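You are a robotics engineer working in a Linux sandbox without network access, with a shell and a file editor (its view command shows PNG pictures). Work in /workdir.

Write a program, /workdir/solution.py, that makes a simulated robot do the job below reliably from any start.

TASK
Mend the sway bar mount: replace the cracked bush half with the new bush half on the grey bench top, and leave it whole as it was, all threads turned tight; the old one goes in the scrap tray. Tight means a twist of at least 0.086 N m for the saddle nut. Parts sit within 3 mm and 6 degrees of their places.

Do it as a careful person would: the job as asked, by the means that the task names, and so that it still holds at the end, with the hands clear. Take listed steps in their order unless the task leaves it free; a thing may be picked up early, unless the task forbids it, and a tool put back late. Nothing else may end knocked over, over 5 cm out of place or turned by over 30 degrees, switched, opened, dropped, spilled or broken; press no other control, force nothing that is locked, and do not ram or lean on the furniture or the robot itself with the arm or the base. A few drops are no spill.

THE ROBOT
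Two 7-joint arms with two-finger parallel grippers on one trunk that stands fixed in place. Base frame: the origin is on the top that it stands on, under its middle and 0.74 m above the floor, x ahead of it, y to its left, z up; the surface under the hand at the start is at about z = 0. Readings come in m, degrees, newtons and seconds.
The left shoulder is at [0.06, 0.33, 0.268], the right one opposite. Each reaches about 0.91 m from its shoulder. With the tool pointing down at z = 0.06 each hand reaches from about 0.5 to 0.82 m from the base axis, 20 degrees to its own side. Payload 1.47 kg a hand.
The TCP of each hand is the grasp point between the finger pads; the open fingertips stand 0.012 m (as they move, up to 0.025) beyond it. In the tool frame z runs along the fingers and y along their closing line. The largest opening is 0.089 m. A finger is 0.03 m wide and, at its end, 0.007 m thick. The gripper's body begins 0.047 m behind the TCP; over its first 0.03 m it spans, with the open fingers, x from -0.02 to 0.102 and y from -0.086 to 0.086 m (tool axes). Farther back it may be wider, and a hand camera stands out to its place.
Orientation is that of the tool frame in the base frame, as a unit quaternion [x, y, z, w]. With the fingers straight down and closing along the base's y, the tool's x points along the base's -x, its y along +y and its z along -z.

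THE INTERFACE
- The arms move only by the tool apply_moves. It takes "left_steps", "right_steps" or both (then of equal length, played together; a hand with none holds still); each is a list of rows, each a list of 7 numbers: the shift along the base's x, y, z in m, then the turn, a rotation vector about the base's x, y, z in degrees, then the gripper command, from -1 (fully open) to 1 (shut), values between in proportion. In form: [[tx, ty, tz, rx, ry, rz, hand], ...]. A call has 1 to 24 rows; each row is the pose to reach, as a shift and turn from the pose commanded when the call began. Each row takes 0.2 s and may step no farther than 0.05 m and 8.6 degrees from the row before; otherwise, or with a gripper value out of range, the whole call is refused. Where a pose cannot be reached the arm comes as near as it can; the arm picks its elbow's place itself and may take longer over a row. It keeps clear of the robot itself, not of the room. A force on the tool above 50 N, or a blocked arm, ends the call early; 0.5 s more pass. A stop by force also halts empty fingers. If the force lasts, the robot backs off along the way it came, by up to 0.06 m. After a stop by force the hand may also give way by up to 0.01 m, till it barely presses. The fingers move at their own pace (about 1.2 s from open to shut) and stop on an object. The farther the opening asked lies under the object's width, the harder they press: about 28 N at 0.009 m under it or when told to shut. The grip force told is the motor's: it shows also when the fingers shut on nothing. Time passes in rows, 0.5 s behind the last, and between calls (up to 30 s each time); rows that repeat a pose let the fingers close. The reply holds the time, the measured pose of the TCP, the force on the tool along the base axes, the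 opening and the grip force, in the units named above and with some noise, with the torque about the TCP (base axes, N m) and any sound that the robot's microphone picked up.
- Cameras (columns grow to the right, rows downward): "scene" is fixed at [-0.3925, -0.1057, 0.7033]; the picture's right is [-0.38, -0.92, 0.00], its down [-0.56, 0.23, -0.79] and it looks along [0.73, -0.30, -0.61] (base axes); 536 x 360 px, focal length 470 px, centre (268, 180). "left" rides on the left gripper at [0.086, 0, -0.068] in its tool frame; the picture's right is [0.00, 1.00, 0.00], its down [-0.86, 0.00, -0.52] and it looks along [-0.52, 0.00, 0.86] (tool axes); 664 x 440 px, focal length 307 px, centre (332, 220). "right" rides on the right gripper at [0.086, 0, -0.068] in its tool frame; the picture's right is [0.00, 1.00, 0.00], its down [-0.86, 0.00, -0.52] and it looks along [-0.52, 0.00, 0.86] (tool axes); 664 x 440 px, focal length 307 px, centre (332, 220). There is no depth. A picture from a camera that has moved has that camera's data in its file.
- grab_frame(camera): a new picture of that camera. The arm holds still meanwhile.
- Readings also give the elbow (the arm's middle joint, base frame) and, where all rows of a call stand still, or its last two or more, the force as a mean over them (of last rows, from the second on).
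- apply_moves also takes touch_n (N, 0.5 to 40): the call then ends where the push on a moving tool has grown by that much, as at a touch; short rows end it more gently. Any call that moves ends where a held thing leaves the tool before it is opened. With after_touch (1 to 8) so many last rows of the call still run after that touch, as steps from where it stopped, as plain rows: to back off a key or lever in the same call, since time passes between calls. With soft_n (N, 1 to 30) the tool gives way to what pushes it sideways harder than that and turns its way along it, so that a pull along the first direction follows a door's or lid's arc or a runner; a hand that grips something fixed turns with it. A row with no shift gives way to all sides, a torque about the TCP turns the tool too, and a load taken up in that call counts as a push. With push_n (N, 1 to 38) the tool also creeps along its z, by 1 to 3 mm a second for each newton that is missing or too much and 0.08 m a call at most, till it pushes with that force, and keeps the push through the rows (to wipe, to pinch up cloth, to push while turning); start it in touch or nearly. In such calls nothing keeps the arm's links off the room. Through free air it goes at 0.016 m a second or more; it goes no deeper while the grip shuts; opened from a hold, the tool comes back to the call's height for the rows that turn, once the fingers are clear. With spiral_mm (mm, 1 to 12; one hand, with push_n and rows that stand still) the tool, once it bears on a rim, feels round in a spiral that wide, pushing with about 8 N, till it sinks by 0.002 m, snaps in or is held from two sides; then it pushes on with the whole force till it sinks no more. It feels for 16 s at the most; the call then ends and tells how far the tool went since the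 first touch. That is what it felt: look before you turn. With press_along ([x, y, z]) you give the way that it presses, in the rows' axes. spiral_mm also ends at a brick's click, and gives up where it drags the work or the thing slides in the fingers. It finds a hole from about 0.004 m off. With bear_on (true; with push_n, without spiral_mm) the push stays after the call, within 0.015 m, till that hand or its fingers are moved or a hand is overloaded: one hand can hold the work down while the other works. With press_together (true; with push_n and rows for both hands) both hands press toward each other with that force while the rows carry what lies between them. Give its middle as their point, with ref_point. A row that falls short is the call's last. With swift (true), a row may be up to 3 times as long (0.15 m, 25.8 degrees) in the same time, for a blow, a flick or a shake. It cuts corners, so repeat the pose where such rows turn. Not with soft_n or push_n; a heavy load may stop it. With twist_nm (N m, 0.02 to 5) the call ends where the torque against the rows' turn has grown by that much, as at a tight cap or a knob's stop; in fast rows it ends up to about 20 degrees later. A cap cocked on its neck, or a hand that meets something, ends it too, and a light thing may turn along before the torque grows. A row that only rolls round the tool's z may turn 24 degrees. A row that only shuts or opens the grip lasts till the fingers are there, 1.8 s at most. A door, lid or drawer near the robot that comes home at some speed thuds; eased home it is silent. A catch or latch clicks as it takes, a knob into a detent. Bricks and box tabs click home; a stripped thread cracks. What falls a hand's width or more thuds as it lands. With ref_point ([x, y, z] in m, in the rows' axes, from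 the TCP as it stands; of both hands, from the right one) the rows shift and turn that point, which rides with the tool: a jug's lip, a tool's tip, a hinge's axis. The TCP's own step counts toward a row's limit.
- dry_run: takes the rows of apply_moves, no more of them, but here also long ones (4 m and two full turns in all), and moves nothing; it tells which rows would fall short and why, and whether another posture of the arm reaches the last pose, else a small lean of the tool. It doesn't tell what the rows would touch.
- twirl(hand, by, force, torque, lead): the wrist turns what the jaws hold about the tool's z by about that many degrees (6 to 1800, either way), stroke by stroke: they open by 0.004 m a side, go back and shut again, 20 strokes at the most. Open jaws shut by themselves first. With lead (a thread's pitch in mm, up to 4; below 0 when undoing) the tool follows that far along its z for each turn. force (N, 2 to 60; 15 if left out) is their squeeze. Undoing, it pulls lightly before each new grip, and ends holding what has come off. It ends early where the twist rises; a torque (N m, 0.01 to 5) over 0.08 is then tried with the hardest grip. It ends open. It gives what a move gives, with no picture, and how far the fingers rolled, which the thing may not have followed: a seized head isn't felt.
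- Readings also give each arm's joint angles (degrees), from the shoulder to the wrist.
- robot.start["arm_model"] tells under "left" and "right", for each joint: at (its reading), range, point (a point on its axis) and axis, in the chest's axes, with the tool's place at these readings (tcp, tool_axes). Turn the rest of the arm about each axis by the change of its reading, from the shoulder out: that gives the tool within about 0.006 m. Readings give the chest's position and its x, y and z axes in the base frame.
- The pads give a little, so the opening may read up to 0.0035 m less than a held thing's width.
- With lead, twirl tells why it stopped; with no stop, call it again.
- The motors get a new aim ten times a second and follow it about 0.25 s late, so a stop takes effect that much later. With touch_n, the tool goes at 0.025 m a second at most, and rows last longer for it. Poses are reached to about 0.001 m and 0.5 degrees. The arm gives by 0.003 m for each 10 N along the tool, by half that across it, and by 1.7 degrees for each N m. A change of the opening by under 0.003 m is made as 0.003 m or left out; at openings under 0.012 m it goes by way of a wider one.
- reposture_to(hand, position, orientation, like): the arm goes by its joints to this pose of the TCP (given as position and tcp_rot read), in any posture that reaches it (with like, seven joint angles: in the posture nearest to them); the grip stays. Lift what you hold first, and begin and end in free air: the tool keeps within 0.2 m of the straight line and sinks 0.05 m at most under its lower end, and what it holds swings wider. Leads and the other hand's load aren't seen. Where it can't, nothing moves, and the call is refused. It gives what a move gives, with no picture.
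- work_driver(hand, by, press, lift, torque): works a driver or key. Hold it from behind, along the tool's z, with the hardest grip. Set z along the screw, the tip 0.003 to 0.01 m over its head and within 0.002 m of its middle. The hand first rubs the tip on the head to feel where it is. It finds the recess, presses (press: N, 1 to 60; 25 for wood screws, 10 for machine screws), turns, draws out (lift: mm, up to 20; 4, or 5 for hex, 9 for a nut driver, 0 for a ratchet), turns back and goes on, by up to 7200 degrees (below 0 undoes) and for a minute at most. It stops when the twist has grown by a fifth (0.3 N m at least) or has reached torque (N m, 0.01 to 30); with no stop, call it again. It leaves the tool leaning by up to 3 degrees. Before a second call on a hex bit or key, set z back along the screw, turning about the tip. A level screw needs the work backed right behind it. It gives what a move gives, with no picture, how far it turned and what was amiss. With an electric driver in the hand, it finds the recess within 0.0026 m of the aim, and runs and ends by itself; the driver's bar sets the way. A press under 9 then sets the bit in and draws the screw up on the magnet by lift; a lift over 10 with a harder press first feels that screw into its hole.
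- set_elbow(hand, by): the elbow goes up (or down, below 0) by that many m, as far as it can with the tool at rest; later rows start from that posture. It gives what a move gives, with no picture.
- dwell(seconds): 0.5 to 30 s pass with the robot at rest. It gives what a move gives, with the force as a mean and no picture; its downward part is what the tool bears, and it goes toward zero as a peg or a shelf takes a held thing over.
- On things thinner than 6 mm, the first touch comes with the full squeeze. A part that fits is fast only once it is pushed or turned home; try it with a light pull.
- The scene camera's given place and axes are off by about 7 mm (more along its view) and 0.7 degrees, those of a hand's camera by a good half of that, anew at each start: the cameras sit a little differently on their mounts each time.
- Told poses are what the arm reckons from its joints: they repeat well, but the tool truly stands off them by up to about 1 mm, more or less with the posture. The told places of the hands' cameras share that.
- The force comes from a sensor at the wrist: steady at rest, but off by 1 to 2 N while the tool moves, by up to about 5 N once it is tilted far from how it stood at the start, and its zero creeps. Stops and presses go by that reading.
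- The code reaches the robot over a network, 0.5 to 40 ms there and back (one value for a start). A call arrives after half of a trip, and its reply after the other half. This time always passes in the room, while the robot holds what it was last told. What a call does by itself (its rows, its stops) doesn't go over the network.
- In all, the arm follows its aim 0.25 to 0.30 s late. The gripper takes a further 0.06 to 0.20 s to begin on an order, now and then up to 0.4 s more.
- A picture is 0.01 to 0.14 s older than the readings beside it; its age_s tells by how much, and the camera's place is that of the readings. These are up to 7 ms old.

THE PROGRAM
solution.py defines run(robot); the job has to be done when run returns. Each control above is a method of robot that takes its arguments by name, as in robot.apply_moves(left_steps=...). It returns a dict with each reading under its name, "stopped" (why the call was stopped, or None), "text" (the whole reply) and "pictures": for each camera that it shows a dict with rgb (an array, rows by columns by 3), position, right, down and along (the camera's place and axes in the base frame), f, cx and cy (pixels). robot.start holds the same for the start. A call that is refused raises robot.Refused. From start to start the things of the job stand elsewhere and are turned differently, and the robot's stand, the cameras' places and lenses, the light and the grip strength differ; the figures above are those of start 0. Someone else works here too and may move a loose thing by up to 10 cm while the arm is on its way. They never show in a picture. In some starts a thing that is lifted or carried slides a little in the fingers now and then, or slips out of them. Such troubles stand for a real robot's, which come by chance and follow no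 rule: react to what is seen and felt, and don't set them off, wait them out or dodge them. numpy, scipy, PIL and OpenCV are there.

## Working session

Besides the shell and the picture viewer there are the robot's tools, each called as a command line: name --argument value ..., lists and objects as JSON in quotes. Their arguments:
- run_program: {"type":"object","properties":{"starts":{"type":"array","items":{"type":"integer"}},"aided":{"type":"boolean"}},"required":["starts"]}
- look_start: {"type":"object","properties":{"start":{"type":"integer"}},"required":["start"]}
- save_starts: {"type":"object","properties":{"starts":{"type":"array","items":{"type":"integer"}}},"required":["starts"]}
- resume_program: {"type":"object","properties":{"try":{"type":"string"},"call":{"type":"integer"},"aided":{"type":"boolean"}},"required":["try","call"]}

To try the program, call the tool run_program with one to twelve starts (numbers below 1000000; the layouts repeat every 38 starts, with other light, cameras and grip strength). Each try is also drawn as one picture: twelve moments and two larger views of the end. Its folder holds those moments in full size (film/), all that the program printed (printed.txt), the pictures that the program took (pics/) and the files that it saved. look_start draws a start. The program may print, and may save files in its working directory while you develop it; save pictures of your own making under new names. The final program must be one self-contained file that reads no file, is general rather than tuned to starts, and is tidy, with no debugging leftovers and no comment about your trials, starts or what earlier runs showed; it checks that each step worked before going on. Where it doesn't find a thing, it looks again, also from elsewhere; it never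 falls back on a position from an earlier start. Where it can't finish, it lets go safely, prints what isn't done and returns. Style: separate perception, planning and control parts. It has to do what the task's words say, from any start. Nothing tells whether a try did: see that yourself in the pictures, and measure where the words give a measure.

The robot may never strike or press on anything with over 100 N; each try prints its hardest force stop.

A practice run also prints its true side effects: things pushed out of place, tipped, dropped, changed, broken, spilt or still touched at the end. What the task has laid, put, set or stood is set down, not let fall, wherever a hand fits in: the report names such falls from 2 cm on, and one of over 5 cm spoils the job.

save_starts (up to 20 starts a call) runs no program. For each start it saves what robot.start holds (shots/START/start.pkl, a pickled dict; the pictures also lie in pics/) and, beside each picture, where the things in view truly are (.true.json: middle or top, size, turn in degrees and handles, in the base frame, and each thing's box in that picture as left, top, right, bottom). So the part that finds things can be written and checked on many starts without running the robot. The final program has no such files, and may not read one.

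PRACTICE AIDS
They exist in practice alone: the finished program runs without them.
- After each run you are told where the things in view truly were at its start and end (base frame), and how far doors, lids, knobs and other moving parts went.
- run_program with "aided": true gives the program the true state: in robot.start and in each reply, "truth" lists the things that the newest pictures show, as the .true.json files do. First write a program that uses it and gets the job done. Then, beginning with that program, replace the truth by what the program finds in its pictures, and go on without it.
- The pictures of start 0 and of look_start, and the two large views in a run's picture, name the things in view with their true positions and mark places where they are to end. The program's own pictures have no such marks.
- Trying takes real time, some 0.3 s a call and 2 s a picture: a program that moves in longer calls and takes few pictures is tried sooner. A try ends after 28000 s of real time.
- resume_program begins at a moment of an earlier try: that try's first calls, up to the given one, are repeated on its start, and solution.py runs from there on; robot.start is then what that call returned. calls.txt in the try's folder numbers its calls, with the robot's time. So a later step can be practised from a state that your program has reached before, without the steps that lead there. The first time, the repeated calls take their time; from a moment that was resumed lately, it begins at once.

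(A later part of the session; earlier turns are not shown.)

```bash
cd /workdir && cat src/d_vision.py src/e_fit.py src/ee_scene.py
```

```text
# ---------------------------------------------------------------------------- perception: pictures

BINS = 8


def unit(vectors):
    return vectors / (np.linalg.norm(vectors, axis=-1, keepdims=True) + 1e-12)


def ramp(values, low, high):
    return np.clip((values - low) / (high - low), 0, 1)


def colour_maps(rgb):
    """How much each pixel looks like each of COLOURS, with the bench taken as grey."""
    logs = np.log(cv2.GaussianBlur(rgb.astype(np.float32), (0, 0), 1.0) + 6)
    light = logs.mean(2)
    warm, yellow = logs[..., 0] - logs[..., 1], logs[..., 1] - logs[..., 2]
    plain = (light > np.percentile(light, 40)) & (np.abs(warm) < 0.35) & (np.abs(yellow) < 0.35)
    if plain.any():
        warm, yellow = warm - np.median(warm[plain]), yellow - np.median(yellow[plain])
        light = light - np.median(light[plain])
    golden = ramp(yellow, 0.2, 0.4) * ramp(yellow - warm, 0.0, 0.15)
    red = ramp(warm, 0.33, 0.5) * ramp(warm - yellow, 0.05, 0.25)
    maps = {None: 0 * light, 'red': red, 'brass': golden, 'yellow': golden * ramp(yellow, 0.5, 0.8),
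            'brown': ramp(warm, 0.04, 0.12) * (1 - red) * (1 - golden),
            'dark': ramp(-light, 0.3, 0.6) * (1 - red) * (1 - golden)}
    return np.stack([maps[colour] for colour in COLOURS]).astype(np.float32)


class Picture:
    """A picture with its camera's place, its edges and its colours."""

    def __init__(self, shot, camera_error=None, blockers=()):
        self.rgb = np.ascontiguousarray(shot['rgb'], np.uint8)
        axes = np.column_stack([shot['right'], shot['down'], shot['along']])
        self.told = pose_of(shot['position'], Rot.from_matrix(axes).as_matrix())
        self.pose = self.told if camera_error is None else self.told @ camera_error
        self.focal = float(shot['f'])
        self.centre = np.array([shot['cx'], shot['cy']]) - 0.5
        self.size = np.array(self.rgb.shape[1::-1])
        self.blockers = list(blockers)
        self.colours = colour_maps(self.rgb)
        shade = cv2.GaussianBlur(np.sqrt(self.rgb.astype(np.float32) + 8), (0, 0), 0.8)
        self.slopes = [cv2.Sobel(shade, cv2.CV_32F, *way, scale=0.125) for way in ((1, 0), (0, 1))]
        self.grain = max(0.02, float(np.median(np.hypot(*self.slopes).mean(2))))
        self.gaps = self.edge_distances()

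    @property
    def eye(self):
        return self.pose[:3, 3]

    def edge_distances(self):
        """For each direction of an edge, how far each pixel is from such an edge."""
        sx, sy = self.slopes
        xx, xy, yy = (sx * sx).mean(2), (sx * sy).mean(2), (sy * sy).mean(2)
        angle = 0.5 * np.arctan2(2 * xy, xx - yy)
        strength = 1000 * np.sqrt(xx + yy)
        low = 1000 * max(0.06, 2.2 * self.grain)
        self.edges = cv2.Canny((strength * np.cos(angle)).astype(np.int16),
                               (strength * np.sin(angle)).astype(np.int16), low, 2 * low, L2gradient=True) > 0
        way = angle / np.pi * BINS
        return np.stack([cv2.distanceTransform((~self.edges | (np.abs(wrap(way - k, BINS)) > 1.1)).astype(np.uint8),
                                               cv2.DIST_L2, 3) for k in range(BINS)])

    def project(self, points):
        local = (points - self.eye) @ self.pose[:3, :3]
        return self.centre + self.focal * local[..., :2] / np.maximum(local[..., 2:], 1e-3)

    def on_level(self, pixels, z):
        """Where the rays through these pixels meet a level plane."""
        flat = (np.asarray(pixels) - self.centre) / self.focal
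        rays = np.concatenate([flat, np.ones_like(flat[..., :1])], -1) @ self.pose[:3, :3].T
        return self.eye + rays * (z - self.eye[2]) / np.minimum(rays[..., 2:], -1e-3)

    def read(self, layers, layer, pixels):
        column, row = np.moveaxis(np.clip(pixels + 0.5, 0, self.size - 1).astype(int), -1, 0)
        return layers[layer, row, column]

    def shows(self, points, bodies=()):
        """Which points are in the picture and behind none of these (shape, pose) pairs or the fingers."""
        pixels = self.project(points)
        seen = ((pixels > 2) & (pixels < self.size - 3)).all(1)
        for shape, pose in list(bodies) + self.blockers:
            back = np.linalg.inv(pose)
            starts, eye = placed(back, points[seen]), placed(back, self.eye)
            share = np.clip((starts * (starts - eye)).sum(1) / ((starts - eye) ** 2).sum(1), 0, 1)
            near = np.linalg.norm(starts + share[:, None] * (eye - starts), axis=1) < shape.radius
            if near.any():
                seen[np.flatnonzero(seen)[near]] = ~shape.meets(starts[near], eye)
        return seen

    def outline(self, shape, pose, others=()):
        """The points of a shape's edges that should show, and the edges' directions."""
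        points = placed(pose, shape.edges[:, 0])
        way, first, second = np.moveaxis(shape.edges[:, 1:] @ pose[:3, :3].T, 1, 0)
        sight = unit(self.eye - points)
        fronts = ((first * sight).sum(1) > 0).astype(int) + ((second * sight).sum(1) > 0)
        keep = ((fronts == 1) | (fronts == 2) & shape.sharp) & (np.abs((way * sight).sum(1)) < 0.95)
        lifted = points + 8e-4 * sight + 1.5e-4 * (first + second)
        keep[keep] = self.shows(lifted[keep], [(shape, pose), *others])
        return points[keep], way[keep]

    def surface(self, shape, pose, others=()):
        """The points of a shape's coloured faces that should show, and their colours."""
        points, normals = placed(pose, shape.faces[:, 0]), shape.faces[:, 1] @ pose[:3, :3].T
        keep = ((normals * unit(self.eye - points)).sum(1) > 0.25) & (shape.colours > 0)
        keep[keep] = self.shows((points + 4e-4 * normals)[keep], [(shape, pose), *others])
        return points[keep], shape.colours[keep]

    def across(self, points, ways):
        """The pixels of edge points and the picture's directions across those edges."""
        pixels = self.project(points)
        return pixels, unit(self.project(points + 1e-4 * ways) - pixels)[..., ::-1] * [1, -1]

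    def edge_gaps(self, pixels, normals):
        bins = np.round(np.arctan2(normals[..., 1], normals[..., 0]) / np.pi * BINS).astype(int) % BINS
        return self.read(self.gaps, bins, pixels)

    def match(self, points, ways, reach):
        """Looks across each edge point for the picture's edge, up to reach pixels away.

        Gives how far off it is, how that changes with the point's place, and how sure it is.
        """
        pixels, normals = self.across(points, ways)
        steps = np.arange(-math.ceil(reach) - 1, math.ceil(reach) + 1.1, 0.5)
        track = (pixels[:, None] + steps[:, None] * normals[:, None]).astype(np.float32)
        slope = 0
        for aside in (-1, 0, 1):
            line = track + (aside * normals[:, None, ::-1] * [1, -1]).astype(np.float32)
            for k in (0, 1):
                taken = cv2.remap(self.slopes[k], line, None, cv2.INTER_CUBIC, borderMode=cv2.BORDER_REPLICATE)
                slope = slope + taken * normals[:, k, None, None] / 3
        strength = np.sqrt((slope ** 2).mean(2))
        before, here, after = strength[:, :-2], strength[:, 1:-1], strength[:, 2:]
        sure = (here >= before) * (here > after) * ramp(here, 1.5 * self.grain, 0.2 + 2 * self.grain)
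        best = np.arange(len(points)), (sure * (1 + 0.3 * here) * np.exp(-(steps[1:-1] / reach) ** 2)).argmax(1)
        bend = np.minimum(before[best] - 2 * here[best] + after[best], -1e-6)
        offsets = steps[1:-1][best[1]] + np.clip(0.25 * (before[best] - after[best]) / bend, -0.25, 0.25)
        depths = (points - self.eye) @ self.pose[:3, 2]
        inward = -(normals * (pixels - self.centre)).sum(1) / self.focal
        pulls = np.column_stack([normals, inward]) @ self.pose[:3, :3].T * (self.focal / depths)[:, None]
        return offsets, pulls, sure[best] / (1 + (2.5 * offsets / reach) ** 2) ** 2
# ---------------------------------------------------------------------------- perception: poses

SURE = 0.55  # the least score of a true sighting
LYING = np.array([0.01, 0.01, 2e-4, 0.002, 0.002, 0.2])  # how far a pose may shift and turn in a fit
ROLLING = np.array([0.01, 0.01, 2e-4, 0.002, 0.1, 0.2])
LOOSE = np.array([0.01, 0.01, 0.01, 0.2, 0.2, 0.2])


class Sighting(NamedTuple):
    pose: np.ndarray
    edges: float           # the share of its edges that show where they should
    colour: float          # the share of its faces that have their colour
    count: int             # how many edge points were in view
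    firmness: np.ndarray   # how well shifts and turns are fixed: the inverse of their covariance

    @property
    def score(self):
        return (self.edges + 0.5 * self.colour) / 1.5 * min(1.0, self.count / 60)


def difference(first, second):
    """The shift and turn (radians) from one pose to another, as nudged takes them."""
    return np.concatenate([second[:3, 3] - first[:3, 3], np.radians(turn_between(first, second))])


def agreement(shape, pose, pictures, others, shifts, tolerance, most=200):
    """For each shift of the pose: how well edges and colours agree, and how many edge points show."""
    edges, colours = [], []
    for picture in pictures:
        points, ways = picture.outline(shape, pose, others)
        if len(points) < 5:
            continue
        skip = 1 + len(points) // most
        pixels = max(1.3, tolerance * picture.focal / np.linalg.norm(points.mean(0) - picture.eye))
        normals = picture.across(points[::skip], ways[::skip])[1]
        gaps = picture.edge_gaps(picture.project(points[::skip] + shifts[:, None]), normals)
        edges.append((np.exp(-0.5 * (gaps / pixels) ** 2).sum(1) * skip, gaps.shape[1] * skip))
        points, layers = picture.surface(shape, pose, others)
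        skip = 1 + len(points) // most
        hits = picture.read(picture.colours, layers[::skip], picture.project(points[::skip] + shifts[:, None]))
        colours.append((hits.sum(1) * skip, hits.shape[1] * skip))
    count, coloured = (sum(n for _, n in pairs) for pairs in (edges, colours))
    edge = sum((hit for hit, _ in edges), np.zeros(len(shifts))) / max(count, 1)
    return edge, sum(hit for hit, _ in colours) / coloured if coloured else edge, count


def refine(shape, pose, pictures, others, slack, axes=UPRIGHT, reach=6.0):
    """Draws a pose onto the pictures' edges. Slack is how far it may shift and turn along the given axes."""
    both = np.kron(np.eye(2), axes)
    first, prior = pose, both @ np.diag(slack ** -2.0) @ both.T
    for pixels in np.geomspace(reach, 2.0, 4):
        outlines = [(picture, *picture.outline(shape, pose, others)) for picture in pictures]
        start = pose
        for _ in range(5):
            firmness, drive = np.zeros((6, 6)), -prior @ difference(first, pose)
            since = pose @ np.linalg.inv(start)
            for picture, points, ways in outlines:
                if len(points):
                    points = placed(since, points)
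                    offsets, pulls, weights = picture.match(points, ways @ since[:3, :3].T, pixels)
                    rows = np.hstack([pulls, np.cross(points - pose[:3, 3], pulls)])
                    firmness += rows.T @ (rows * weights[:, None]) * 0.5
                    drive += rows.T @ (weights * offsets) * 0.5
            step = np.linalg.solve(firmness + prior, drive)
            pose = nudged(pose, step)
            if np.linalg.norm(step[:3]) + shape.radius * np.linalg.norm(step[3:]) < 1e-4:
                break
    edges, colour, count = agreement(shape, pose, pictures, others, np.zeros((1, 3)), 0.0, 1000)
    return Sighting(pose, edges[0], colour[0], count, firmness)


def lattice(extents, step, axes=UPRIGHT):
    """Shifts along the axes, up to these extents either way."""
    runs = [np.arange(-round(extent / step), round(extent / step) + 1) * step for extent in extents]
    return np.stack(np.meshgrid(*runs), -1).reshape(-1, 3) @ axes.T


def rank(shape, guesses, pictures, others, shifts, step):
    """The guessed poses, each moved by its best shift, the best first."""
    ranked = []
    for guess in guesses:
        edges, colour, count = agreement(shape, guess, pictures, others, shifts, 0.7 * step)
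        scores = (edges + 0.5 * colour) * min(1.0, count / 60)
        ranked.append((scores.max(), pose_of(guess[:3, 3] + shifts[scores.argmax()], guess[:3, :3])))
    return [pose for _, pose in sorted(ranked, key=lambda entry: -entry[0])]


def search(shape, guesses, pictures, others, shifts, step, slack, axes=UPRIGHT, tries=4):
    """The best sighting near any of the guessed poses."""
    ranked = rank(shape, guesses, pictures, others, shifts, step)
    scale = max(picture.focal / np.linalg.norm(ranked[0][:3, 3] - picture.eye) for picture in pictures)
    reach = float(np.clip(1.2 * step * scale, 3.0, 10.0))
    return max((refine(shape, pose, pictures, others, slack, axes, reach) for pose in ranked[:tries]),
               key=lambda sighting: sighting.score)


def swung(shape, pose, axis, angles):
    """The pose turned about the thing's middle by each of these angles."""
    middle = placed(pose, shape.middle)
    turns = [Rot.from_rotvec(np.radians(angle) * axis).as_matrix() for angle in angles]
    return [pose_of(middle + turn @ (pose[:3, 3] - middle), turn @ pose[:3, :3]) for turn in turns]


def search_step(shape):
    return float(np.clip(shape.radius / 14, 0.0012, 0.006))


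def find_near(kind, guess, pictures, others, slack=LYING, extent=0.006):
    """The thing where it is expected, give or take a little."""
    step = search_step(kind.shape)
    angles = range(-30, 30, 10) if kind is NUT else (0, -5, 5)
    guesses = swung(kind.shape, guess, UP, angles)
    axes = turned('z', bearing(guess[:, 0]))
    return search(kind.shape, guesses, pictures, others, lattice((extent, extent, 0), step), step, slack, axes, 2)


def find_in_space(shape, guess, pictures, others):
    """The thing about where it is expected, with its height and lean, from views of two sides."""
    step = search_step(shape)
    return search(shape, [guess], pictures, others, lattice([2.5 * step] * 3, step), step, LOOSE)


def find_askew(shape, guesses, pictures, others):
    """The thing near one of these poses, however it leans there, from views of two sides."""
    for angle, spacing, count in ((30, 3.0, 4), (15, 2.0, 2), (7, 1.0, 2)):
        step = spacing * search_step(shape)
        turns = lattice([angle] * 3, angle)
        guesses = [swung(shape, guess, unit(turn), [np.linalg.norm(turn)])[0] for guess in guesses for turn in turns]
        guesses = rank(shape, guesses, pictures, others, lattice([count * step] * 3, step), step)[:4]
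    return search(shape, guesses, pictures, others, np.zeros((1, 3)), step, LOOSE)


def find_on_stud(seat, pictures, others):
    """A nut at any height on its stud."""
    guesses = swung(NUT.shape, seat, UP, range(-30, 30, 10))
    shifts = lattice((0.001, 0.001, 0.005), 0.001) + 0.004 * UP
    slack = np.array([6e-4, 6e-4, 0.004, 0.002, 0.002, 0.2])
    rough = search(NUT.shape, guesses, pictures, others, shifts, 0.001, slack, tries=2).pose
    centred = pose_of(at_height(seat[:3, 3], rough[2, 3]), rough[:3, :3])
    return refine(NUT.shape, centred, pictures, others, slack, reach=4.0)


def find_held(shape, guess, picture, others):
    """The thing between the fingers, where it may have slid and swivelled.

    One picture does not tell a small thing's depth and tilt, so those are left as they are thought to be.
    """
    axes, step = picture.tool[:3, :3], search_step(shape)
    firm = search(shape, [guess], [picture], others, lattice((0.003, 0, 0), step, axes), step,
                  np.array([0.002, 5e-4, 2e-4, 0.01, 0.01, 0.02]), axes)
    if shape.radius < 0.02:
        angles, extents, slack = (0, -15, 15, -30, 30), (0.012, 0, 0), [0.003, 5e-4, 2e-4, 0.01, 0.01, 0.02]
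    else:
        angles, extents, slack = range(-35, 36, 5), (0.012, 0, 0.012), [0.006, 5e-4, 0.004, 0.02, 0.2, 0.02]
    slid = search(shape, swung(shape, guess, axes[:, 1], angles), [picture], others, lattice(extents, step, axes),
                  step, np.array(slack), axes, 3)
    return slid if slid.score > firm.score + (0.12 if shape.radius < 0.02 else 0.03) else firm


def covered(picture, bodies):
    """The pixels that these bodies or the fingers may fill."""
    mask = np.zeros(picture.rgb.shape[:2], np.uint8)
    outlines = [(shape.corners, pose) for shape, pose in bodies]
    outlines += [(prism.corners(), pose) for shape, pose in picture.blockers for prism in shape.prisms]
    for corners, pose in outlines:
        points = placed(pose, corners)
        ahead = (points - picture.eye) @ picture.pose[:3, 2] > 0.01
        if ahead.sum() > 2:
            cv2.fillConvexPoly(mask, cv2.convexHull(picture.project(points[ahead]).astype(np.int32)), 1)
    return cv2.dilate(mask, np.ones((5, 5), np.uint8)) > 0


def likely_places(kind, pictures, masks, centre, extent, count):
    """Places on the bench where the thing's colour, or for a grey thing edges, gather."""
    cell = 0.003
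    grid = lattice((extent, extent, 0), cell) + at_height(centre, np.ptp(kind.shape.corners[:, 2]) * 0.6)
    side = round(math.sqrt(len(grid)))
    total, views = np.zeros(len(grid)), np.zeros(len(grid))
    for picture in pictures:
        if kind.colour:
            evidence = picture.colours[COLOURS.index(kind.colour)]
        else:
            plain = cv2.dilate(picture.colours[1:5].max(0), np.ones((5, 5), np.uint8)) < 0.7
            evidence = cv2.dilate(picture.edges.astype(np.float32), np.ones((3, 3), np.uint8)) * plain
        pixels = picture.project(grid)
        seen = ((pixels > 0) & (pixels < picture.size - 1)).all(1)
        seen &= ~picture.read(covered(picture, masks)[None], 0, pixels)
        total += seen * picture.read(evidence[None], 0, pixels)
        views += seen
    density = (total / np.maximum(views, 1)).reshape(side, side)
    width = min(kind.shape.radius, 0.06) / cell
    density = ndimage.gaussian_filter(density, 0.4 * width) - ndimage.gaussian_filter(density, 1.2 * width)
    peaks = np.flatnonzero((density == ndimage.maximum_filter(density, 5)) & (density > 0.03))
    return [at_height(grid[k], 0) for k in peaks[np.argsort(-density.flat[peaks])][:count]]


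def find_lying(kind, pictures, others, places):
    """The best sighting of the thing, turned any way, near one of these places on a level surface."""
    shape, step = kind.shape, 1.3 * search_step(kind.shape)
    shifts = lattice((0.4 * shape.radius + 0.004, 0.4 * shape.radius + 0.004, 0), step)
    sightings = []
    for place in places:
        near = [picture for picture in pictures if picture.shows(place[None] + 0.02 * UP)[0]]
        guesses = []
        for rest in kind.rests:
            period = 360 // sum(abs((rest @ twin @ rest.T)[2, 2] - 1) < 1e-3 for twin in kind.twins)
            guesses += [shape.resting(place, turned('z', yaw) @ rest) for yaw in range(0, period, 12)]
        if near:
            sightings.append(search(shape, guesses, near, others, shifts, step, LYING))
    return max(sightings, key=lambda sighting: sighting.score, default=None)


def find_leaflet(pictures, mount, others):
    """The leaflet stands beyond the mount and faces it, roughly."""
    shape = KINDS['leaflet'].shape
    guesses = [mount @ pose_of((x, y, 0), turned('z', yaw))
               for x in (-0.24, -0.08, 0.08, 0.24) for y in (0.22, 0.38) for yaw in range(-32, 33, 4)]
    shifts = lattice((0.084, 0.084, 0), 0.012, mount[:3, :3])
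    return search(shape, guesses, pictures, others, shifts, 0.012, LYING * [3, 3, 10, 3, 3, 1], tries=6)


def calibrate(views, mount, camera_error):
    """The mount's pose and the hand camera's error that best explain (picture, sighting) pairs."""
    spreads = np.array([0.02, 0.02, 1e-4, 0.002, 0.002, 0.2] + [0.004] * 3 + [0.008] * 3)
    wobble = np.diag(np.array([1.5e-4] * 3 + [0.0015] * 3) ** 2)
    roots = [np.linalg.cholesky(np.linalg.inv(np.linalg.inv(seen.firmness + np.eye(6)) + wobble)).T
             for _, seen in views]
    level = pose_of(at_height(mount[:3, 3], 0), turned('z', bearing(mount[:, 0])))

    def unpack(values):
        return nudged(level, values[:6] * spreads[:6]), nudged(np.eye(4), values[6:] * spreads[6:])

    def errors(values):
        pose, error = unpack(values)
        return np.concatenate([values] + [
            root @ difference(seen.pose, picture.pose @ np.linalg.inv(picture.told @ error) @ pose)
            for (picture, seen), root in zip(views, roots)])

    first = np.concatenate([np.zeros(6), difference(np.eye(4), camera_error)]) / spreads
    return unpack(least_squares(errors, first, loss='soft_l1', f_scale=3.0).x)
# ---------------------------------------------------------------------------- perception: the scene

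class Scene:
    """Where the things are, as last seen or put."""

    def __init__(self, posts):
        self.posts = posts
        self.poses = {}
        self.seats = dict(SEATS)
        self.camera_error = np.eye(4)

    def bodies(self, *but):
        return [(KINDS[name].shape, pose) for name, pose in self.poses.items() if name not in but]

    def clutter(self, *but):
        return self.bodies(*but) + [(POST, pose_of(post)) for post in self.posts]

    def seat(self, name):
        return self.poses['stand'] @ self.seats[name]

    def middle(self, name):
        return placed(self.poses[name], KINDS[name].shape.middle)

    def is_over_tray(self, point):
        offset = placed(np.linalg.inv(self.poses['tray']), point)
        return abs(offset[0]) < 0.065 and abs(offset[1]) < 0.05

    def is_seated(self, name):
        shift, turn = misfit(KINDS[name], self.poses[name], self.seat(name))
        return shift < 0.0025 and turn < 5

    def is_on_stud(self, name):
        return name in NUTS and bool(np.linalg.norm((self.poses[name] - self.seat(name))[:2, 3]) < 0.003)

    def set_mount(self, pose):
        self.poses.update({name: pose @ SEATS[name] for name in FITTED})

    def survey(self, pictures, centre, extent):
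        """Looks for the mount and the things around it. Gives the names of those not found."""
        self.poses = {}
        mount = find_lying(WHOLE_MOUNT, pictures, [], likely_places(WHOLE_MOUNT, pictures, [], centre, extent, 5))
        note('mount', mount)
        if not mount or mount.score < SURE - 0.05:
            return ['mount']
        self.set_mount(nearest_twin(WHOLE_MOUNT, mount.pose, pose_of((0, 0, 0), turned('z', -90))))
        others = ['leaflet', 'tray', 'new half']
        for name in others:
            if name == 'leaflet':
                seen = find_leaflet(pictures, self.poses['stand'], self.bodies())
            else:
                places = likely_places(KINDS[name], pictures, self.clutter(), centre, extent, 4)
                seen = find_lying(KINDS[name], pictures, self.bodies(), places)
            note(name, seen)
            if seen and seen.score > SURE:
                self.poses[name] = seen.pose
        return [name for name in others if name not in self.poses]

    def calibrate(self, pictures):
        """Sets the mount's pose and the camera's error from close views of the whole mount."""
        others = self.bodies(*FITTED)
        mount, views = self.poses['stand'], []
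        for index in 2 * list(range(len(pictures))):
            picture = pictures[index]
            picture.pose = picture.told @ self.camera_error
            seen = find_near(WHOLE_MOUNT, mount, [picture], others, LOOSE, 0.012)
            note('view', seen)
            views = [view for view in views if view[0] is not picture] + [(picture, seen)] * bool(seen.score > SURE)
            if views:
                mount, self.camera_error = calibrate(views, mount, self.camera_error)
        self.set_mount(mount)
        return len(views) >= 3

    def check(self, name, pictures, *but):
        """Fits a thing where it is thought to be. Tells whether it is there."""
        others = self.bodies(name, *but)
        if self.is_on_stud(name):
            seen = find_on_stud(self.seat(name), pictures, others)
        else:
            seen = find_near(KINDS[name], self.poses[name], pictures, others, ROLLING if name == 'bar' else LYING)
        note(name, seen)
        if seen.score > SURE:
            self.poses[name] = seen.pose
        return seen.score > SURE

    def measure(self, name, pictures):
        """Fits a thing at its seat without taking its height and lean for granted. Tells whether it is there."""
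        shape, others = KINDS[name].shape, self.bodies(name)
        seen = find_in_space(shape, self.poses[name], pictures, others)
        if seen.score < SURE + 0.15:
            seen = max(seen, find_askew(shape, [self.poses[name]], pictures, others), key=lambda found: found.score)
        note(name, seen, 1000 * difference(np.linalg.inv(self.poses['stand']) @ self.seat(name), np.linalg.inv(self.poses['stand']) @ nearest_twin(KINDS[name], seen.pose, self.seat(name))))
        if seen.score > SURE:
            self.poses[name] = seen.pose
        return seen.score > SURE

    def search(self, name, pictures, extent):
        """Looks for a thing that is not where it was thought to be. Tells whether it is found."""
        kind, others = KINDS[name], self.bodies(name)
        places = likely_places(kind, pictures, self.clutter(name, 'tray'), self.middle(name), extent, 6)
        if name != 'tray':
            places = [place + TRAY_FLOOR * UP * self.is_over_tray(place) for place in places]
        found = [find_lying(kind, pictures, others, places)]
        if name in NUTS:
            found.append(find_on_stud(self.seat(name), pictures, others))
        elif name in SEATS:
            found.append(find_near(kind, self.seat(name), pictures, others, ROLLING))
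        found = [seen for seen in found if seen and seen.score > SURE]
        if found:
            seen = max(found, key=lambda sighting: sighting.score)
            note('found ' + name, seen)
            self.poses[name] = nearest_twin(kind, seen.pose, self.poses[name])
        return bool(found)

    def mount_offset(self, picture, held):
        """The move that takes the mount, as it is known, to where this picture shows it."""
        names = [name for name in SEATS if name != held and self.is_seated(name)]
        back = np.linalg.inv(self.poses['stand'])
        whole = Assembly([(KINDS[name].shape, back @ self.poses[name]) for name in names])
        slack = np.array([1e-3, 1e-3, 2e-4, 0.002, 0.002, 0.005])
        seen = refine(whole, self.poses['stand'], [picture], self.bodies(*names), slack, reach=4.0)
        note('stand', seen)
        return seen.pose @ back if seen.score > SURE - 0.1 else np.eye(4)
```

```bash
cd /workdir && cat src/f_plan.py src/ff_moves.py src/g_arm.py
```

```text
# ---------------------------------------------------------------------------- planning: paths

def tool_yaw(pose):
    """The yaw of a tool that points more or less down, taken from its closing line."""
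    return bearing(pose[:3, 1]) + 90


def raised(pose, by):
    return pose_of(pose[:3, 3] + by * UP, pose[:3, :3])


def spun(pose, pivot, angle):
    """A pose turned about the plumb line through a point."""
    return pose_of(pivot, turned('z', angle)) @ pose_of(-pivot) @ pose


def sweep(pose, pivot, angle, step=24.0, rise=0.0):
    """The poses after this one on a screw about the plumb line through a point."""
    shares = np.linspace(0, 1, 1 + math.ceil(abs(angle) / step))[1:]
    return [raised(spun(pose, pivot, share * angle), share * rise) for share in shares]


def rolled(tool, angle):
    """A tool pose turned about the tool's own axis, anticlockwise as seen from above."""
    return tool @ pose_of((0, 0, 0), turned('z', -angle))


def rolling(tool, angle, step=24.0):
    return [rolled(tool, part) for part in np.linspace(0, angle, 1 + math.ceil(abs(angle) / step - 1e-6))[1:]]


def between(first, second, share):
    return nudged(first, share * difference(first, second))


def filled(poses, step, angle):
    """The poses after the first, with as many in between as keep the steps this small."""
    rows = []
    for first, second in zip(poses, poses[1:]):
        change = difference(first, second)
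        count = max(1, math.ceil(max(np.linalg.norm(change[:3]) / step, math.degrees(np.linalg.norm(change[3:])) / angle)))
        rows += [between(first, second, (k + 1) / count) for k in range(count)]
    return rows


def thinned(poses, most=24):
    """The few poses after the first that trace the same path."""
    poses = list(poses)
    while len(poses) > 2:
        points = np.array([pose[:3, 3] for pose in poses])
        frames = Rot.from_matrix(np.array([pose[:3, :3] for pose in poses]))
        chords = points[2:] - points[:-2]
        shares = ((points[1:-1] - points[:-2]) * chords).sum(1) / ((chords ** 2).sum(1) + 1e-12)
        bends = np.linalg.norm(points[:-2] + np.clip(shares, 0, 1)[:, None] * chords - points[1:-1], axis=1)
        turns = (frames[2:] * frames[:-2].inv()).magnitude()
        losses = bends + 0.002 * turns + (turns > 1.6)
        if len(poses) <= most + 1 and losses.min() > 0.002:
            break
        del poses[1 + losses.argmin()]
    return poses[1:]


def hand_balls(opening):
    """Balls (x, y, z, radius) in the tool's frame that hold the fingers, the gripper, its camera and the wrist."""
    tip, side = tip_reach(opening) - 0.004, opening / 2 + 0.0055
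    balls = [(x, way * side, tip, 0.005) for x in (-0.012, 0, 0.012) for way in (-1, 1)]
    balls += [(0, way * (side + 0.0095), tip - 0.03, 0.016) for way in (-1, 1)]
    balls += [(0, y, -0.066, 0.024) for y in (-0.064, -0.03, 0, 0.03, 0.064)]
    balls += [(0.085, y, z, 0.024) for y in (-0.025, 0.025) for z in (-0.068, -0.1)]
    return np.array(balls + [(0, 0, -0.12, 0.055), (0, 0, -0.19, 0.06), (0, 0, -0.26, 0.07)])


def shape_balls(shape, pose):
    points = placed(pose, np.vstack([shape.corners, shape.faces[::5, 0]]))
    return np.column_stack([points, np.zeros(len(points))])


def lifts_needed(poses, balls, bodies, margin):
    """How far each pose has to be raised for its balls to pass over the bench and the bodies' hulls by a margin."""
    points = np.array([placed(pose, balls[:, :3]) for pose in poses])
    lifts = (balls[:, 3] + margin - points[..., 2]).max(1)
    for shape, pose in bodies:
        near = np.linalg.norm((points - pose[:3, 3])[..., :2], axis=2) < shape.radius + balls[:, 3] + 2 * margin
        normals = shape.planes[:, :3] @ pose[:3, :3].T
        room = (np.broadcast_to(balls[:, 3], near.shape)[near] + margin)[:, None] - shape.planes[:, 3] \
            - (points[near] - pose[:3, 3]) @ normals.T
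        slopes = np.where(np.abs(normals[:, 2]) < 1e-4, 1e-4, normals[:, 2])
        top = np.where(slopes > 0, room / slopes, np.inf).min(1)
        bottom = np.where(slopes < 0, room / slopes, -np.inf).max(1)
        needs = np.full(near.shape, -np.inf)
        needs[near] = np.where(top > bottom, top, -np.inf)
        lifts = np.maximum(lifts, needs.max(1))
    return lifts


def ground_tracks(column, start, goal):
    """Ways over the bench from one point to another that keep off the arm's own column."""
    (near, first), (far, last) = [(np.linalg.norm((p - column)[:2]), bearing(p - column)) for p in (start, goal)]
    last = first + wrap(last - first)
    corners = [[]]
    if abs(last - first) > 10:
        corners += [[(radius, first), (radius, last)] for radius in (min(near, far), max(near, far), 0.19, 0.3)]
    for via in corners:
        stops = np.array([(near, first), *via, (far, last)])
        track = [stops[0]]
        for a, b in zip(stops, stops[1:]):
            length = math.hypot(b[0] - a[0], math.radians(b[1] - a[1]) * max(a[0], b[0]))
            track += list(np.linspace(a, b, 1 + math.ceil(length / 0.012))[1:])
        yield np.array(track)


def level_route(arm, start, wound, goal, track):
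    """Poses along a track that roll the hand the way that unwinds it."""
    roll = arm.mirror * (arm.strain(goal) - wound)
    count = max(len(track), 2 + int(abs(roll) / 8))
    shares = np.linspace(0, 1, count)
    radii, bearings = (np.interp(shares, np.linspace(0, 1, len(track)), track[:, k]) for k in (0, 1))
    leans = [pose_of((0, 0, pose[2, 3]), pointing_down(tool_yaw(pose)).T @ pose[:3, :3]) for pose in (start, goal)]
    route = []
    for share, radius, azimuth in zip(shares, radii, bearings):
        lean = between(*leans, share)
        yaw = tool_yaw(start) + azimuth - bearings[0] + share * roll
        route.append(pose_of(arm.column + radius * heading(azimuth) + lean[:3, 3], pointing_down(yaw) @ lean[:3, :3]))
    return route


def routes(arm, start, wound, goal, needs, posts=(), berth=0.0):
    """Paths from one tool pose to above another, the best first.

    Needs tells how far poses have to be raised. The paths keep a berth from the posts, or what their ends have.
    """
    found = []
    for track in ground_tracks(arm.column, start[:3, 3], goal[:3, 3]):
        route = level_route(arm, start, wound, goal, track)
        gaps = [np.linalg.norm([pose[:2, 3] - post[:2] for pose in route], axis=1) for post in posts]
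        if all(gap.min() > min(berth, gap[0], gap[-1]) - 0.003 for gap in gaps):
            lifts = ndimage.maximum_filter1d(np.maximum(needs(route), 0), 3)
            found.append((lifts.max() + 0.002 * len(track), [raised(pose, lift) for pose, lift in zip(route, lifts)]))
    return [route for _, route in sorted(found, key=lambda entry: entry[0])]
# ---------------------------------------------------------------------------- planning: moves

STROKE = 120.0  # degrees that a nut is turned in one grip


class Hold(NamedTuple):
    name: str
    grip: Grip
    pose: np.ndarray  # the part's pose in the tool's frame
    squash: float = 1.0  # the share of its width that is left

    @property
    def gape(self):
        """The opening that frees the part."""
        return min(FULL_OPENING, self.grip.width + 0.015)

    def tool_for(self, pose):
        return pose @ np.linalg.inv(self.pose)


class Planner:
    """Chooses grips, places and paths that are clear of the scene and that the arm can follow."""

    def __init__(self, arm, scene):
        self.arm, self.scene = arm, scene

    def effort(self, tool):
        lean = math.degrees(math.acos(np.clip(-tool[2, 2], -1, 1)))
        return (self.arm.strain(tool) / 90) ** 2 + lean / 45

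    def crowding(self, tool, hold):
        """How far the hand would have to be raised there to be clear of all but its part."""
        pieces = [(piece, pose) for shape, pose in self.scene.bodies(hold.name) for piece in shape.pieces]
        balls = np.vstack([hand_balls(width) for width in (hold.gape, hold.grip.width, hold.grip.width * hold.squash)])
        return lifts_needed([tool], balls, pieces, 0.0005)[0]

    def grasps(self, name):
        """The clear ways to grip a part where it is, as (cost, tool pose, hold)."""
        pose, found = self.scene.poses[name], []
        for rank, grip in enumerate(KINDS[name].grips):
            closing = pose[:3, :3] @ grip.axis
            if abs(closing[2]) > 0.6:
                continue
            down = unit(closing * closing[2] - UP)
            for side, lean in itertools.product((closing, -closing), (0, -30, 30, -60)):
                frame = np.column_stack([np.cross(side, down), side, down]) @ turned('y', lean)
                tool = pose_of(self.scene.middle(name) + frame[:, 2] * (grip.depth - tip_reach(grip.width)), frame)
                lift = max(0, self.crowding(tool, Hold(name, grip, None)))
                if lift < max(0.001, 0.8 * grip.depth):
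                    tool = raised(tool, lift)
                    cost = self.effort(tool) + 100 * lift + (0 if KINDS[name] is NUT else rank)
                    found.append((cost, tool, Hold(name, grip, np.linalg.inv(tool) @ pose)))
        return sorted(found, key=lambda entry: entry[0])

    def on_seat(self, hold):
        """The tool poses that seat a held part, as (cost, pose). An old part goes back as it was."""
        kind, found = KINDS[hold.name], []
        for rank, twin in enumerate(kind.twins):
            tool = hold.tool_for(self.scene.seat(hold.name) @ pose_of((0, 0, 0), twin))
            upright = tool[2, 2] < -math.cos(math.radians(12 if kind is NUT else 35))
            lift = max(0, self.crowding(tool, hold))
            if upright and (lift < 0.002 or hold.grip is BY_THE_RIMS and lift < 0.018):
                tool = raised(tool, lift)
                if hold.name == 'new half' and hold.grip is not BY_THE_RIMS:
                    continue
                if kind is not NUT:
                    found.append((self.effort(tool) + 2 * (rank > 0 and hold.name in FITTED), tool))
                else:
                    found.append((self.effort(tool) + self.effort(spun(tool, tool[:3, 3], -STROKE)), tool))
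        return sorted(found, key=lambda entry: entry[0])

    def lying_frames(self, hold):
        """Tool frames in which a held part rests on a level surface, as (cost, frame)."""
        kind, options = KINDS[hold.name], []
        for rest, twin in itertools.product(kind.rests, kind.twins):
            frame = rest @ twin @ hold.pose[:3, :3].T
            if frame[2, 2] < -0.4 and abs(frame[2, 1]) < 0.35 and frame[2, 0] > -0.6:
                upset = 1 - (rest @ twin)[2] @ SEATS[hold.name][2, :3]
                options.append((4 * upset * (hold.name != 'cracked half') + 2 * frame[2, 2] + 2, frame))
        if not options:
            return []
        cost, frame = min(options, key=lambda entry: entry[0])
        return [(cost, turned('z', yaw) @ frame) for yaw in range(0, 360, 20)]

    def in_tray(self, hold):
        floor = self.scene.poses['tray'][:3, 3] + TRAY_FLOOR * UP
        tools = [hold.tool_for(KINDS[hold.name].shape.resting(floor, frame @ hold.pose[:3, :3]))
                 for _, frame in self.lying_frames(hold)]
        return sorted([(self.effort(tool), tool) for tool in tools], key=lambda entry: entry[0])[:8:2]

    def on_bench(self, hold):
        """Tool poses that lay a held part on a free spot, where its best grip is easy, as (cost, pose)."""
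        kind, scene = KINDS[hold.name], self.scene
        room = BenchRoom(scene, hold.name)
        spots = lattice((0.3, 0.3, 0), 0.015) + at_height(scene.middle(hold.name), 0)
        offsets = spots - self.arm.column
        radii, azimuths = np.linalg.norm(offsets, axis=1), np.degrees(np.arctan2(offsets[:, 1], offsets[:, 0]))
        awkward = 8 * np.linalg.norm(spots - at_height(scene.middle(hold.name), 0), axis=1) \
            + 25 * (np.maximum(0.23 - radii, 0) + np.maximum(radii - 0.44, 0)) \
            + 25 * np.maximum(0.22 - np.linalg.norm(spots[:, None] - scene.posts, axis=2).min(1), 0)
        options = []
        for cost, frame in self.lying_frames(hold):
            pose = kind.shape.resting(np.zeros(3), frame @ hold.pose[:3, :3])
            free = room.at(spots[:, None] + shape_balls(kind.shape, pose)[:, :3]).min(1)
            strain = self.arm.strain_of(tool_yaw(frame), azimuths)
            best = wrap(self.arm.strain_of(bearing(pose[:3, :3] @ kind.grips[0].axis) + 90, azimuths), 180)
            costs = cost + awkward + (strain / 90) ** 2 + (best / 90) ** 2 + 30 * np.maximum(0.04 - free, 0)
            options += [(costs[k], pose_of(spots[k]) @ hold.tool_for(pose)) for k in np.flatnonzero(free > 0.027)]
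        found = []
        for cost, tool in sorted(options, key=lambda entry: entry[0])[:1500]:
            if all(np.linalg.norm(tool[:3, 3] - other[:3, 3]) > 0.05 for _, other in found) \
                    and self.crowding(tool, hold) < 0.001:
                found.append((cost, tool))
                if len(found) == 5:
                    break
        return found

    def free_routes(self, goal):
        """Paths of the empty hand to above a pose."""
        balls, bodies = hand_balls(self.arm.asked), self.scene.bodies()

        def needs(poses):
            return np.maximum(lifts_needed(poses, balls, bodies, 0.022), lifts_needed(poses, balls, [], 0.06))
        return routes(self.arm, self.arm.aim, self.arm.wound, goal, needs)

    def laden_routes(self, start, wound, goal, hold):
        """Paths to above a pose on which a held part just clears what it passes."""
        shape, bodies = KINDS[hold.name].shape, self.scene.bodies(hold.name)
        load, hand = shape_balls(shape, hold.pose), hand_balls(hold.grip.width)

        def needs(poses):
            return np.maximum(lifts_needed(poses, load, bodies, 0.01), lifts_needed(poses, hand, bodies, 0.01))
        return routes(self.arm, start, wound, goal, needs, self.scene.posts, POST_RADIUS + shape.radius + 0.01)

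    def route_to(self, goal, beyond=()):
        """A path of the empty hand to above a pose, from which it can go on through further poses."""
        return next((route for route in self.free_routes(goal)[:3] if self.arm.can_follow(route + list(beyond))), None)

    def delivery(self, hold, places, start, wound, before=()):
        """The first of the places that a held part can be brought to, and the path to above it."""
        for _, place in places[:5]:
            beyond = [place] + sweep(place, place[:3, 3], -STROKE) * self.is_on_stud(hold, place)
            for route in self.laden_routes(start, wound, place, hold)[:2]:
                if self.arm.can_follow(list(before) + route + beyond):
                    return place, route
        return None

    def is_on_stud(self, hold, tool):
        return hold.name in NUTS and bool((tool @ hold.pose)[2, 3] > 0.04)

    def transfer(self, name, places_for):
        """A grasp from which a part can be brought to one of its places: the tool pose, the hold and the path there."""
        options = []
        for cost, tool, hold in self.grasps(name)[:12]:
            places = places_for(hold)
            if places:
                options.append((cost + places[0][0], tool, hold, places))
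        for _, tool, hold, places in sorted(options, key=lambda entry: entry[0])[:5]:
            route = self.route_to(tool, [tool])
            if route and self.delivery(hold, places, tool, self.arm.strain(tool), route + [tool]):
                return tool, hold, route
        return None

    def wrenching(self, name, turn):
        """A grasp of a nut on its stud from which it can be turned so far."""
        options = [(self.effort(tool) + self.effort(spun(tool, tool[:3, 3], turn)), tool, hold)
                   for _, tool, hold in self.grasps(name) if tool[2, 2] < -0.99]
        for _, tool, hold in sorted(options, key=lambda entry: entry[0]):
            route = self.route_to(tool, [tool] + sweep(tool, tool[:3, 3], turn))
            if route:
                return tool, hold, route
        return None


class BenchRoom:
    """How far points of the bench are from the things on it and from the rim of where it is known to be."""
    CELL = 0.004

    def __init__(self, scene, but):
        self.back = np.linalg.inv(scene.poses['stand'])
        prints = [placed(self.back @ pose, shape.corners)[:, :2] for shape, pose in scene.clutter(but)]
        known = np.vstack(prints + [[(-0.42, 0), (0.42, 0)]])
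        self.low = known.min(0) + 0.04
        size = (known.max(0) - 0.02 - self.low) / self.CELL
        free = np.zeros(size[::-1].astype(int), np.uint8)
        free[1:-1, 1:-1] = 1
        for corners in prints:
            cv2.fillConvexPoly(free, cv2.convexHull(np.round((corners - self.low) / self.CELL).astype(np.int32)), 0)
        self.gaps = cv2.distanceTransform(free, cv2.DIST_L2, 5) * self.CELL

    def at(self, points):
        cells = np.round((placed(self.back, points)[..., :2] - self.low) / self.CELL).astype(int)
        cells = np.clip(cells, 0, np.array(self.gaps.shape[::-1]) - 1)
        return self.gaps[cells[..., 1], cells[..., 0]]
# ---------------------------------------------------------------------------- control: one arm

POSTURES = {  # joint angles for a hand straight ahead, and the hand's easiest yaw off its bearing
    'plain': ([0, -25, 0, 100, 0, 80, 0], 0.0),
    'tucked': ([93, -35, -68, 128, 145, -71, -116], -60.0),
}


class Arm:
    """Moves one arm through tool poses and keeps its readings."""

    def __init__(self, robot, side):
        self.robot, self.side = robot, side
        self.mirror = 1 if side == 'right' else -1
        self.reply = robot.start
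        shoulder = np.add(robot.start['arm_model'][side]['point'][0], robot.start['chest position'])
        self.column = at_height(shoulder, 0)
        self.posture = 'plain'
        self.aim = self.pose
        self.asked = FULL_OPENING
        self.camera_mounts = []

    def reading(self, name):
        return self.reply[f'{self.side}_{name}']

    @property
    def pose(self):
        return pose_of(self.reading('position'), Rot.from_quat(self.reading('tcp_rot')).as_matrix())

    @property
    def force(self):
        return np.array(self.reply.get(f'{self.side}_mean force', self.reading('force')))

    @property
    def twist(self):
        return self.reading('wrist_torque')[2]

    @property
    def opening(self):
        return self.reading('opening')

    @property
    def wound(self):
        """How far the hand is rolled from its easiest yaw, unwrapped by the last joint."""
        guess = -self.reading('joint angles')[6] - (70 if self.posture == 'tucked' else 0)
        return guess + wrap(self.strain(self.aim) - guess)

    def strain_of(self, yaw, azimuth):
        """How far a yaw of the hand is from the easiest one at an azimuth, counted as for the right arm."""
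        return wrap(self.mirror * (yaw - azimuth) - POSTURES[self.posture][1])

    def strain(self, pose):
        return self.strain_of(tool_yaw(pose), bearing(pose[:3, 3] - self.column))

    def rows(self, poses, openings=None):
        rows, last = [], np.zeros(3)
        for pose, opening in zip(poses, openings or [self.asked] * len(poses)):
            turn = turn_between(self.aim, pose)
            last = min(turn, turn - 360 * unit(turn), key=lambda way: np.linalg.norm(way - last))
            grip = np.clip(1 - 2 * opening / FULL_OPENING, -1, 1)
            rows.append([float(value) for value in (*(pose[:3, 3] - self.aim[:3, 3]), *last, grip)])
        return rows

    def can_follow(self, poses):
        try:
            reply = self.robot.dry_run(**{f'{self.side}_steps': self.rows(thinned([self.aim] + list(poses)))})
        except self.robot.Refused:
            return False
        return 'fall short' not in reply['text']

    def play(self, poses, openings=None, **options):
        """One call, one row for each pose. Tells how it ended."""
        self.reply = self.robot.apply_moves(**{f'{self.side}_steps': self.rows(poses, openings)}, **options)
        self.asked = openings[-1] if openings else self.asked
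        stopped = self.reply['stopped']
        if stopped:
            signs = {'left the tool': 'lost', 'as much as was asked': 'touch', 'torque grew': 'twist'}
            outcome = next((word for sign, word in signs.items() if sign in stopped), 'blocked')
        else:
            outcome = 'short' if any('out of reach' in key for key in self.reply) else 'done'
        self.aim = poses[-1] if outcome == 'done' else self.pose
        return outcome

    def follow(self, poses, step=0.03, **options):
        """Goes through these poses in rows of this length at most."""
        rows = filled([self.aim] + list(poses), step, 8.0)
        for first in range(0, len(rows), 20):
            outcome = self.play(rows[first:first + 20], **options)
            if outcome != 'done':
                return outcome
        return 'done'

    def open_to(self, opening):
        return self.play([self.aim], [opening])

    def settle(self):
        """Stands still for a steady force reading."""
        self.play([self.aim] * 3)
        return self.force

    def change_posture(self, posture, pose):
        like = list(POSTURES[posture][0])
        like[0] += self.mirror * bearing(pose[:3, 3] - self.column)
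        try:
            self.reply = self.robot.reposture_to(
                hand=self.side, position=pose[:3, 3].tolist(),
                orientation=Rot.from_matrix(pose[:3, :3]).as_quat().tolist(), like=[float(q) for q in like])
        except self.robot.Refused:
            return False
        self.aim = self.pose
        self.posture = 'tucked' if self.reading('joint angles')[5] < 0 else 'plain'
        return self.posture == posture

    def picture(self, camera_error=None, shot=None):
        """A picture of the hand's camera, with the tool's pose at that moment."""
        shot = shot or self.robot.grab_frame(camera=self.side)['pictures'][self.side]
        picture = Picture(shot, camera_error)
        self.camera_mounts.append(np.linalg.inv(picture.told) @ self.pose)
        first = self.camera_mounts[0]
        picture.tool = picture.told @ nudged(first, np.mean([difference(first, m) for m in self.camera_mounts], 0))
        picture.blockers = [(finger_shape(self.opening), picture.tool)]
        return picture
```

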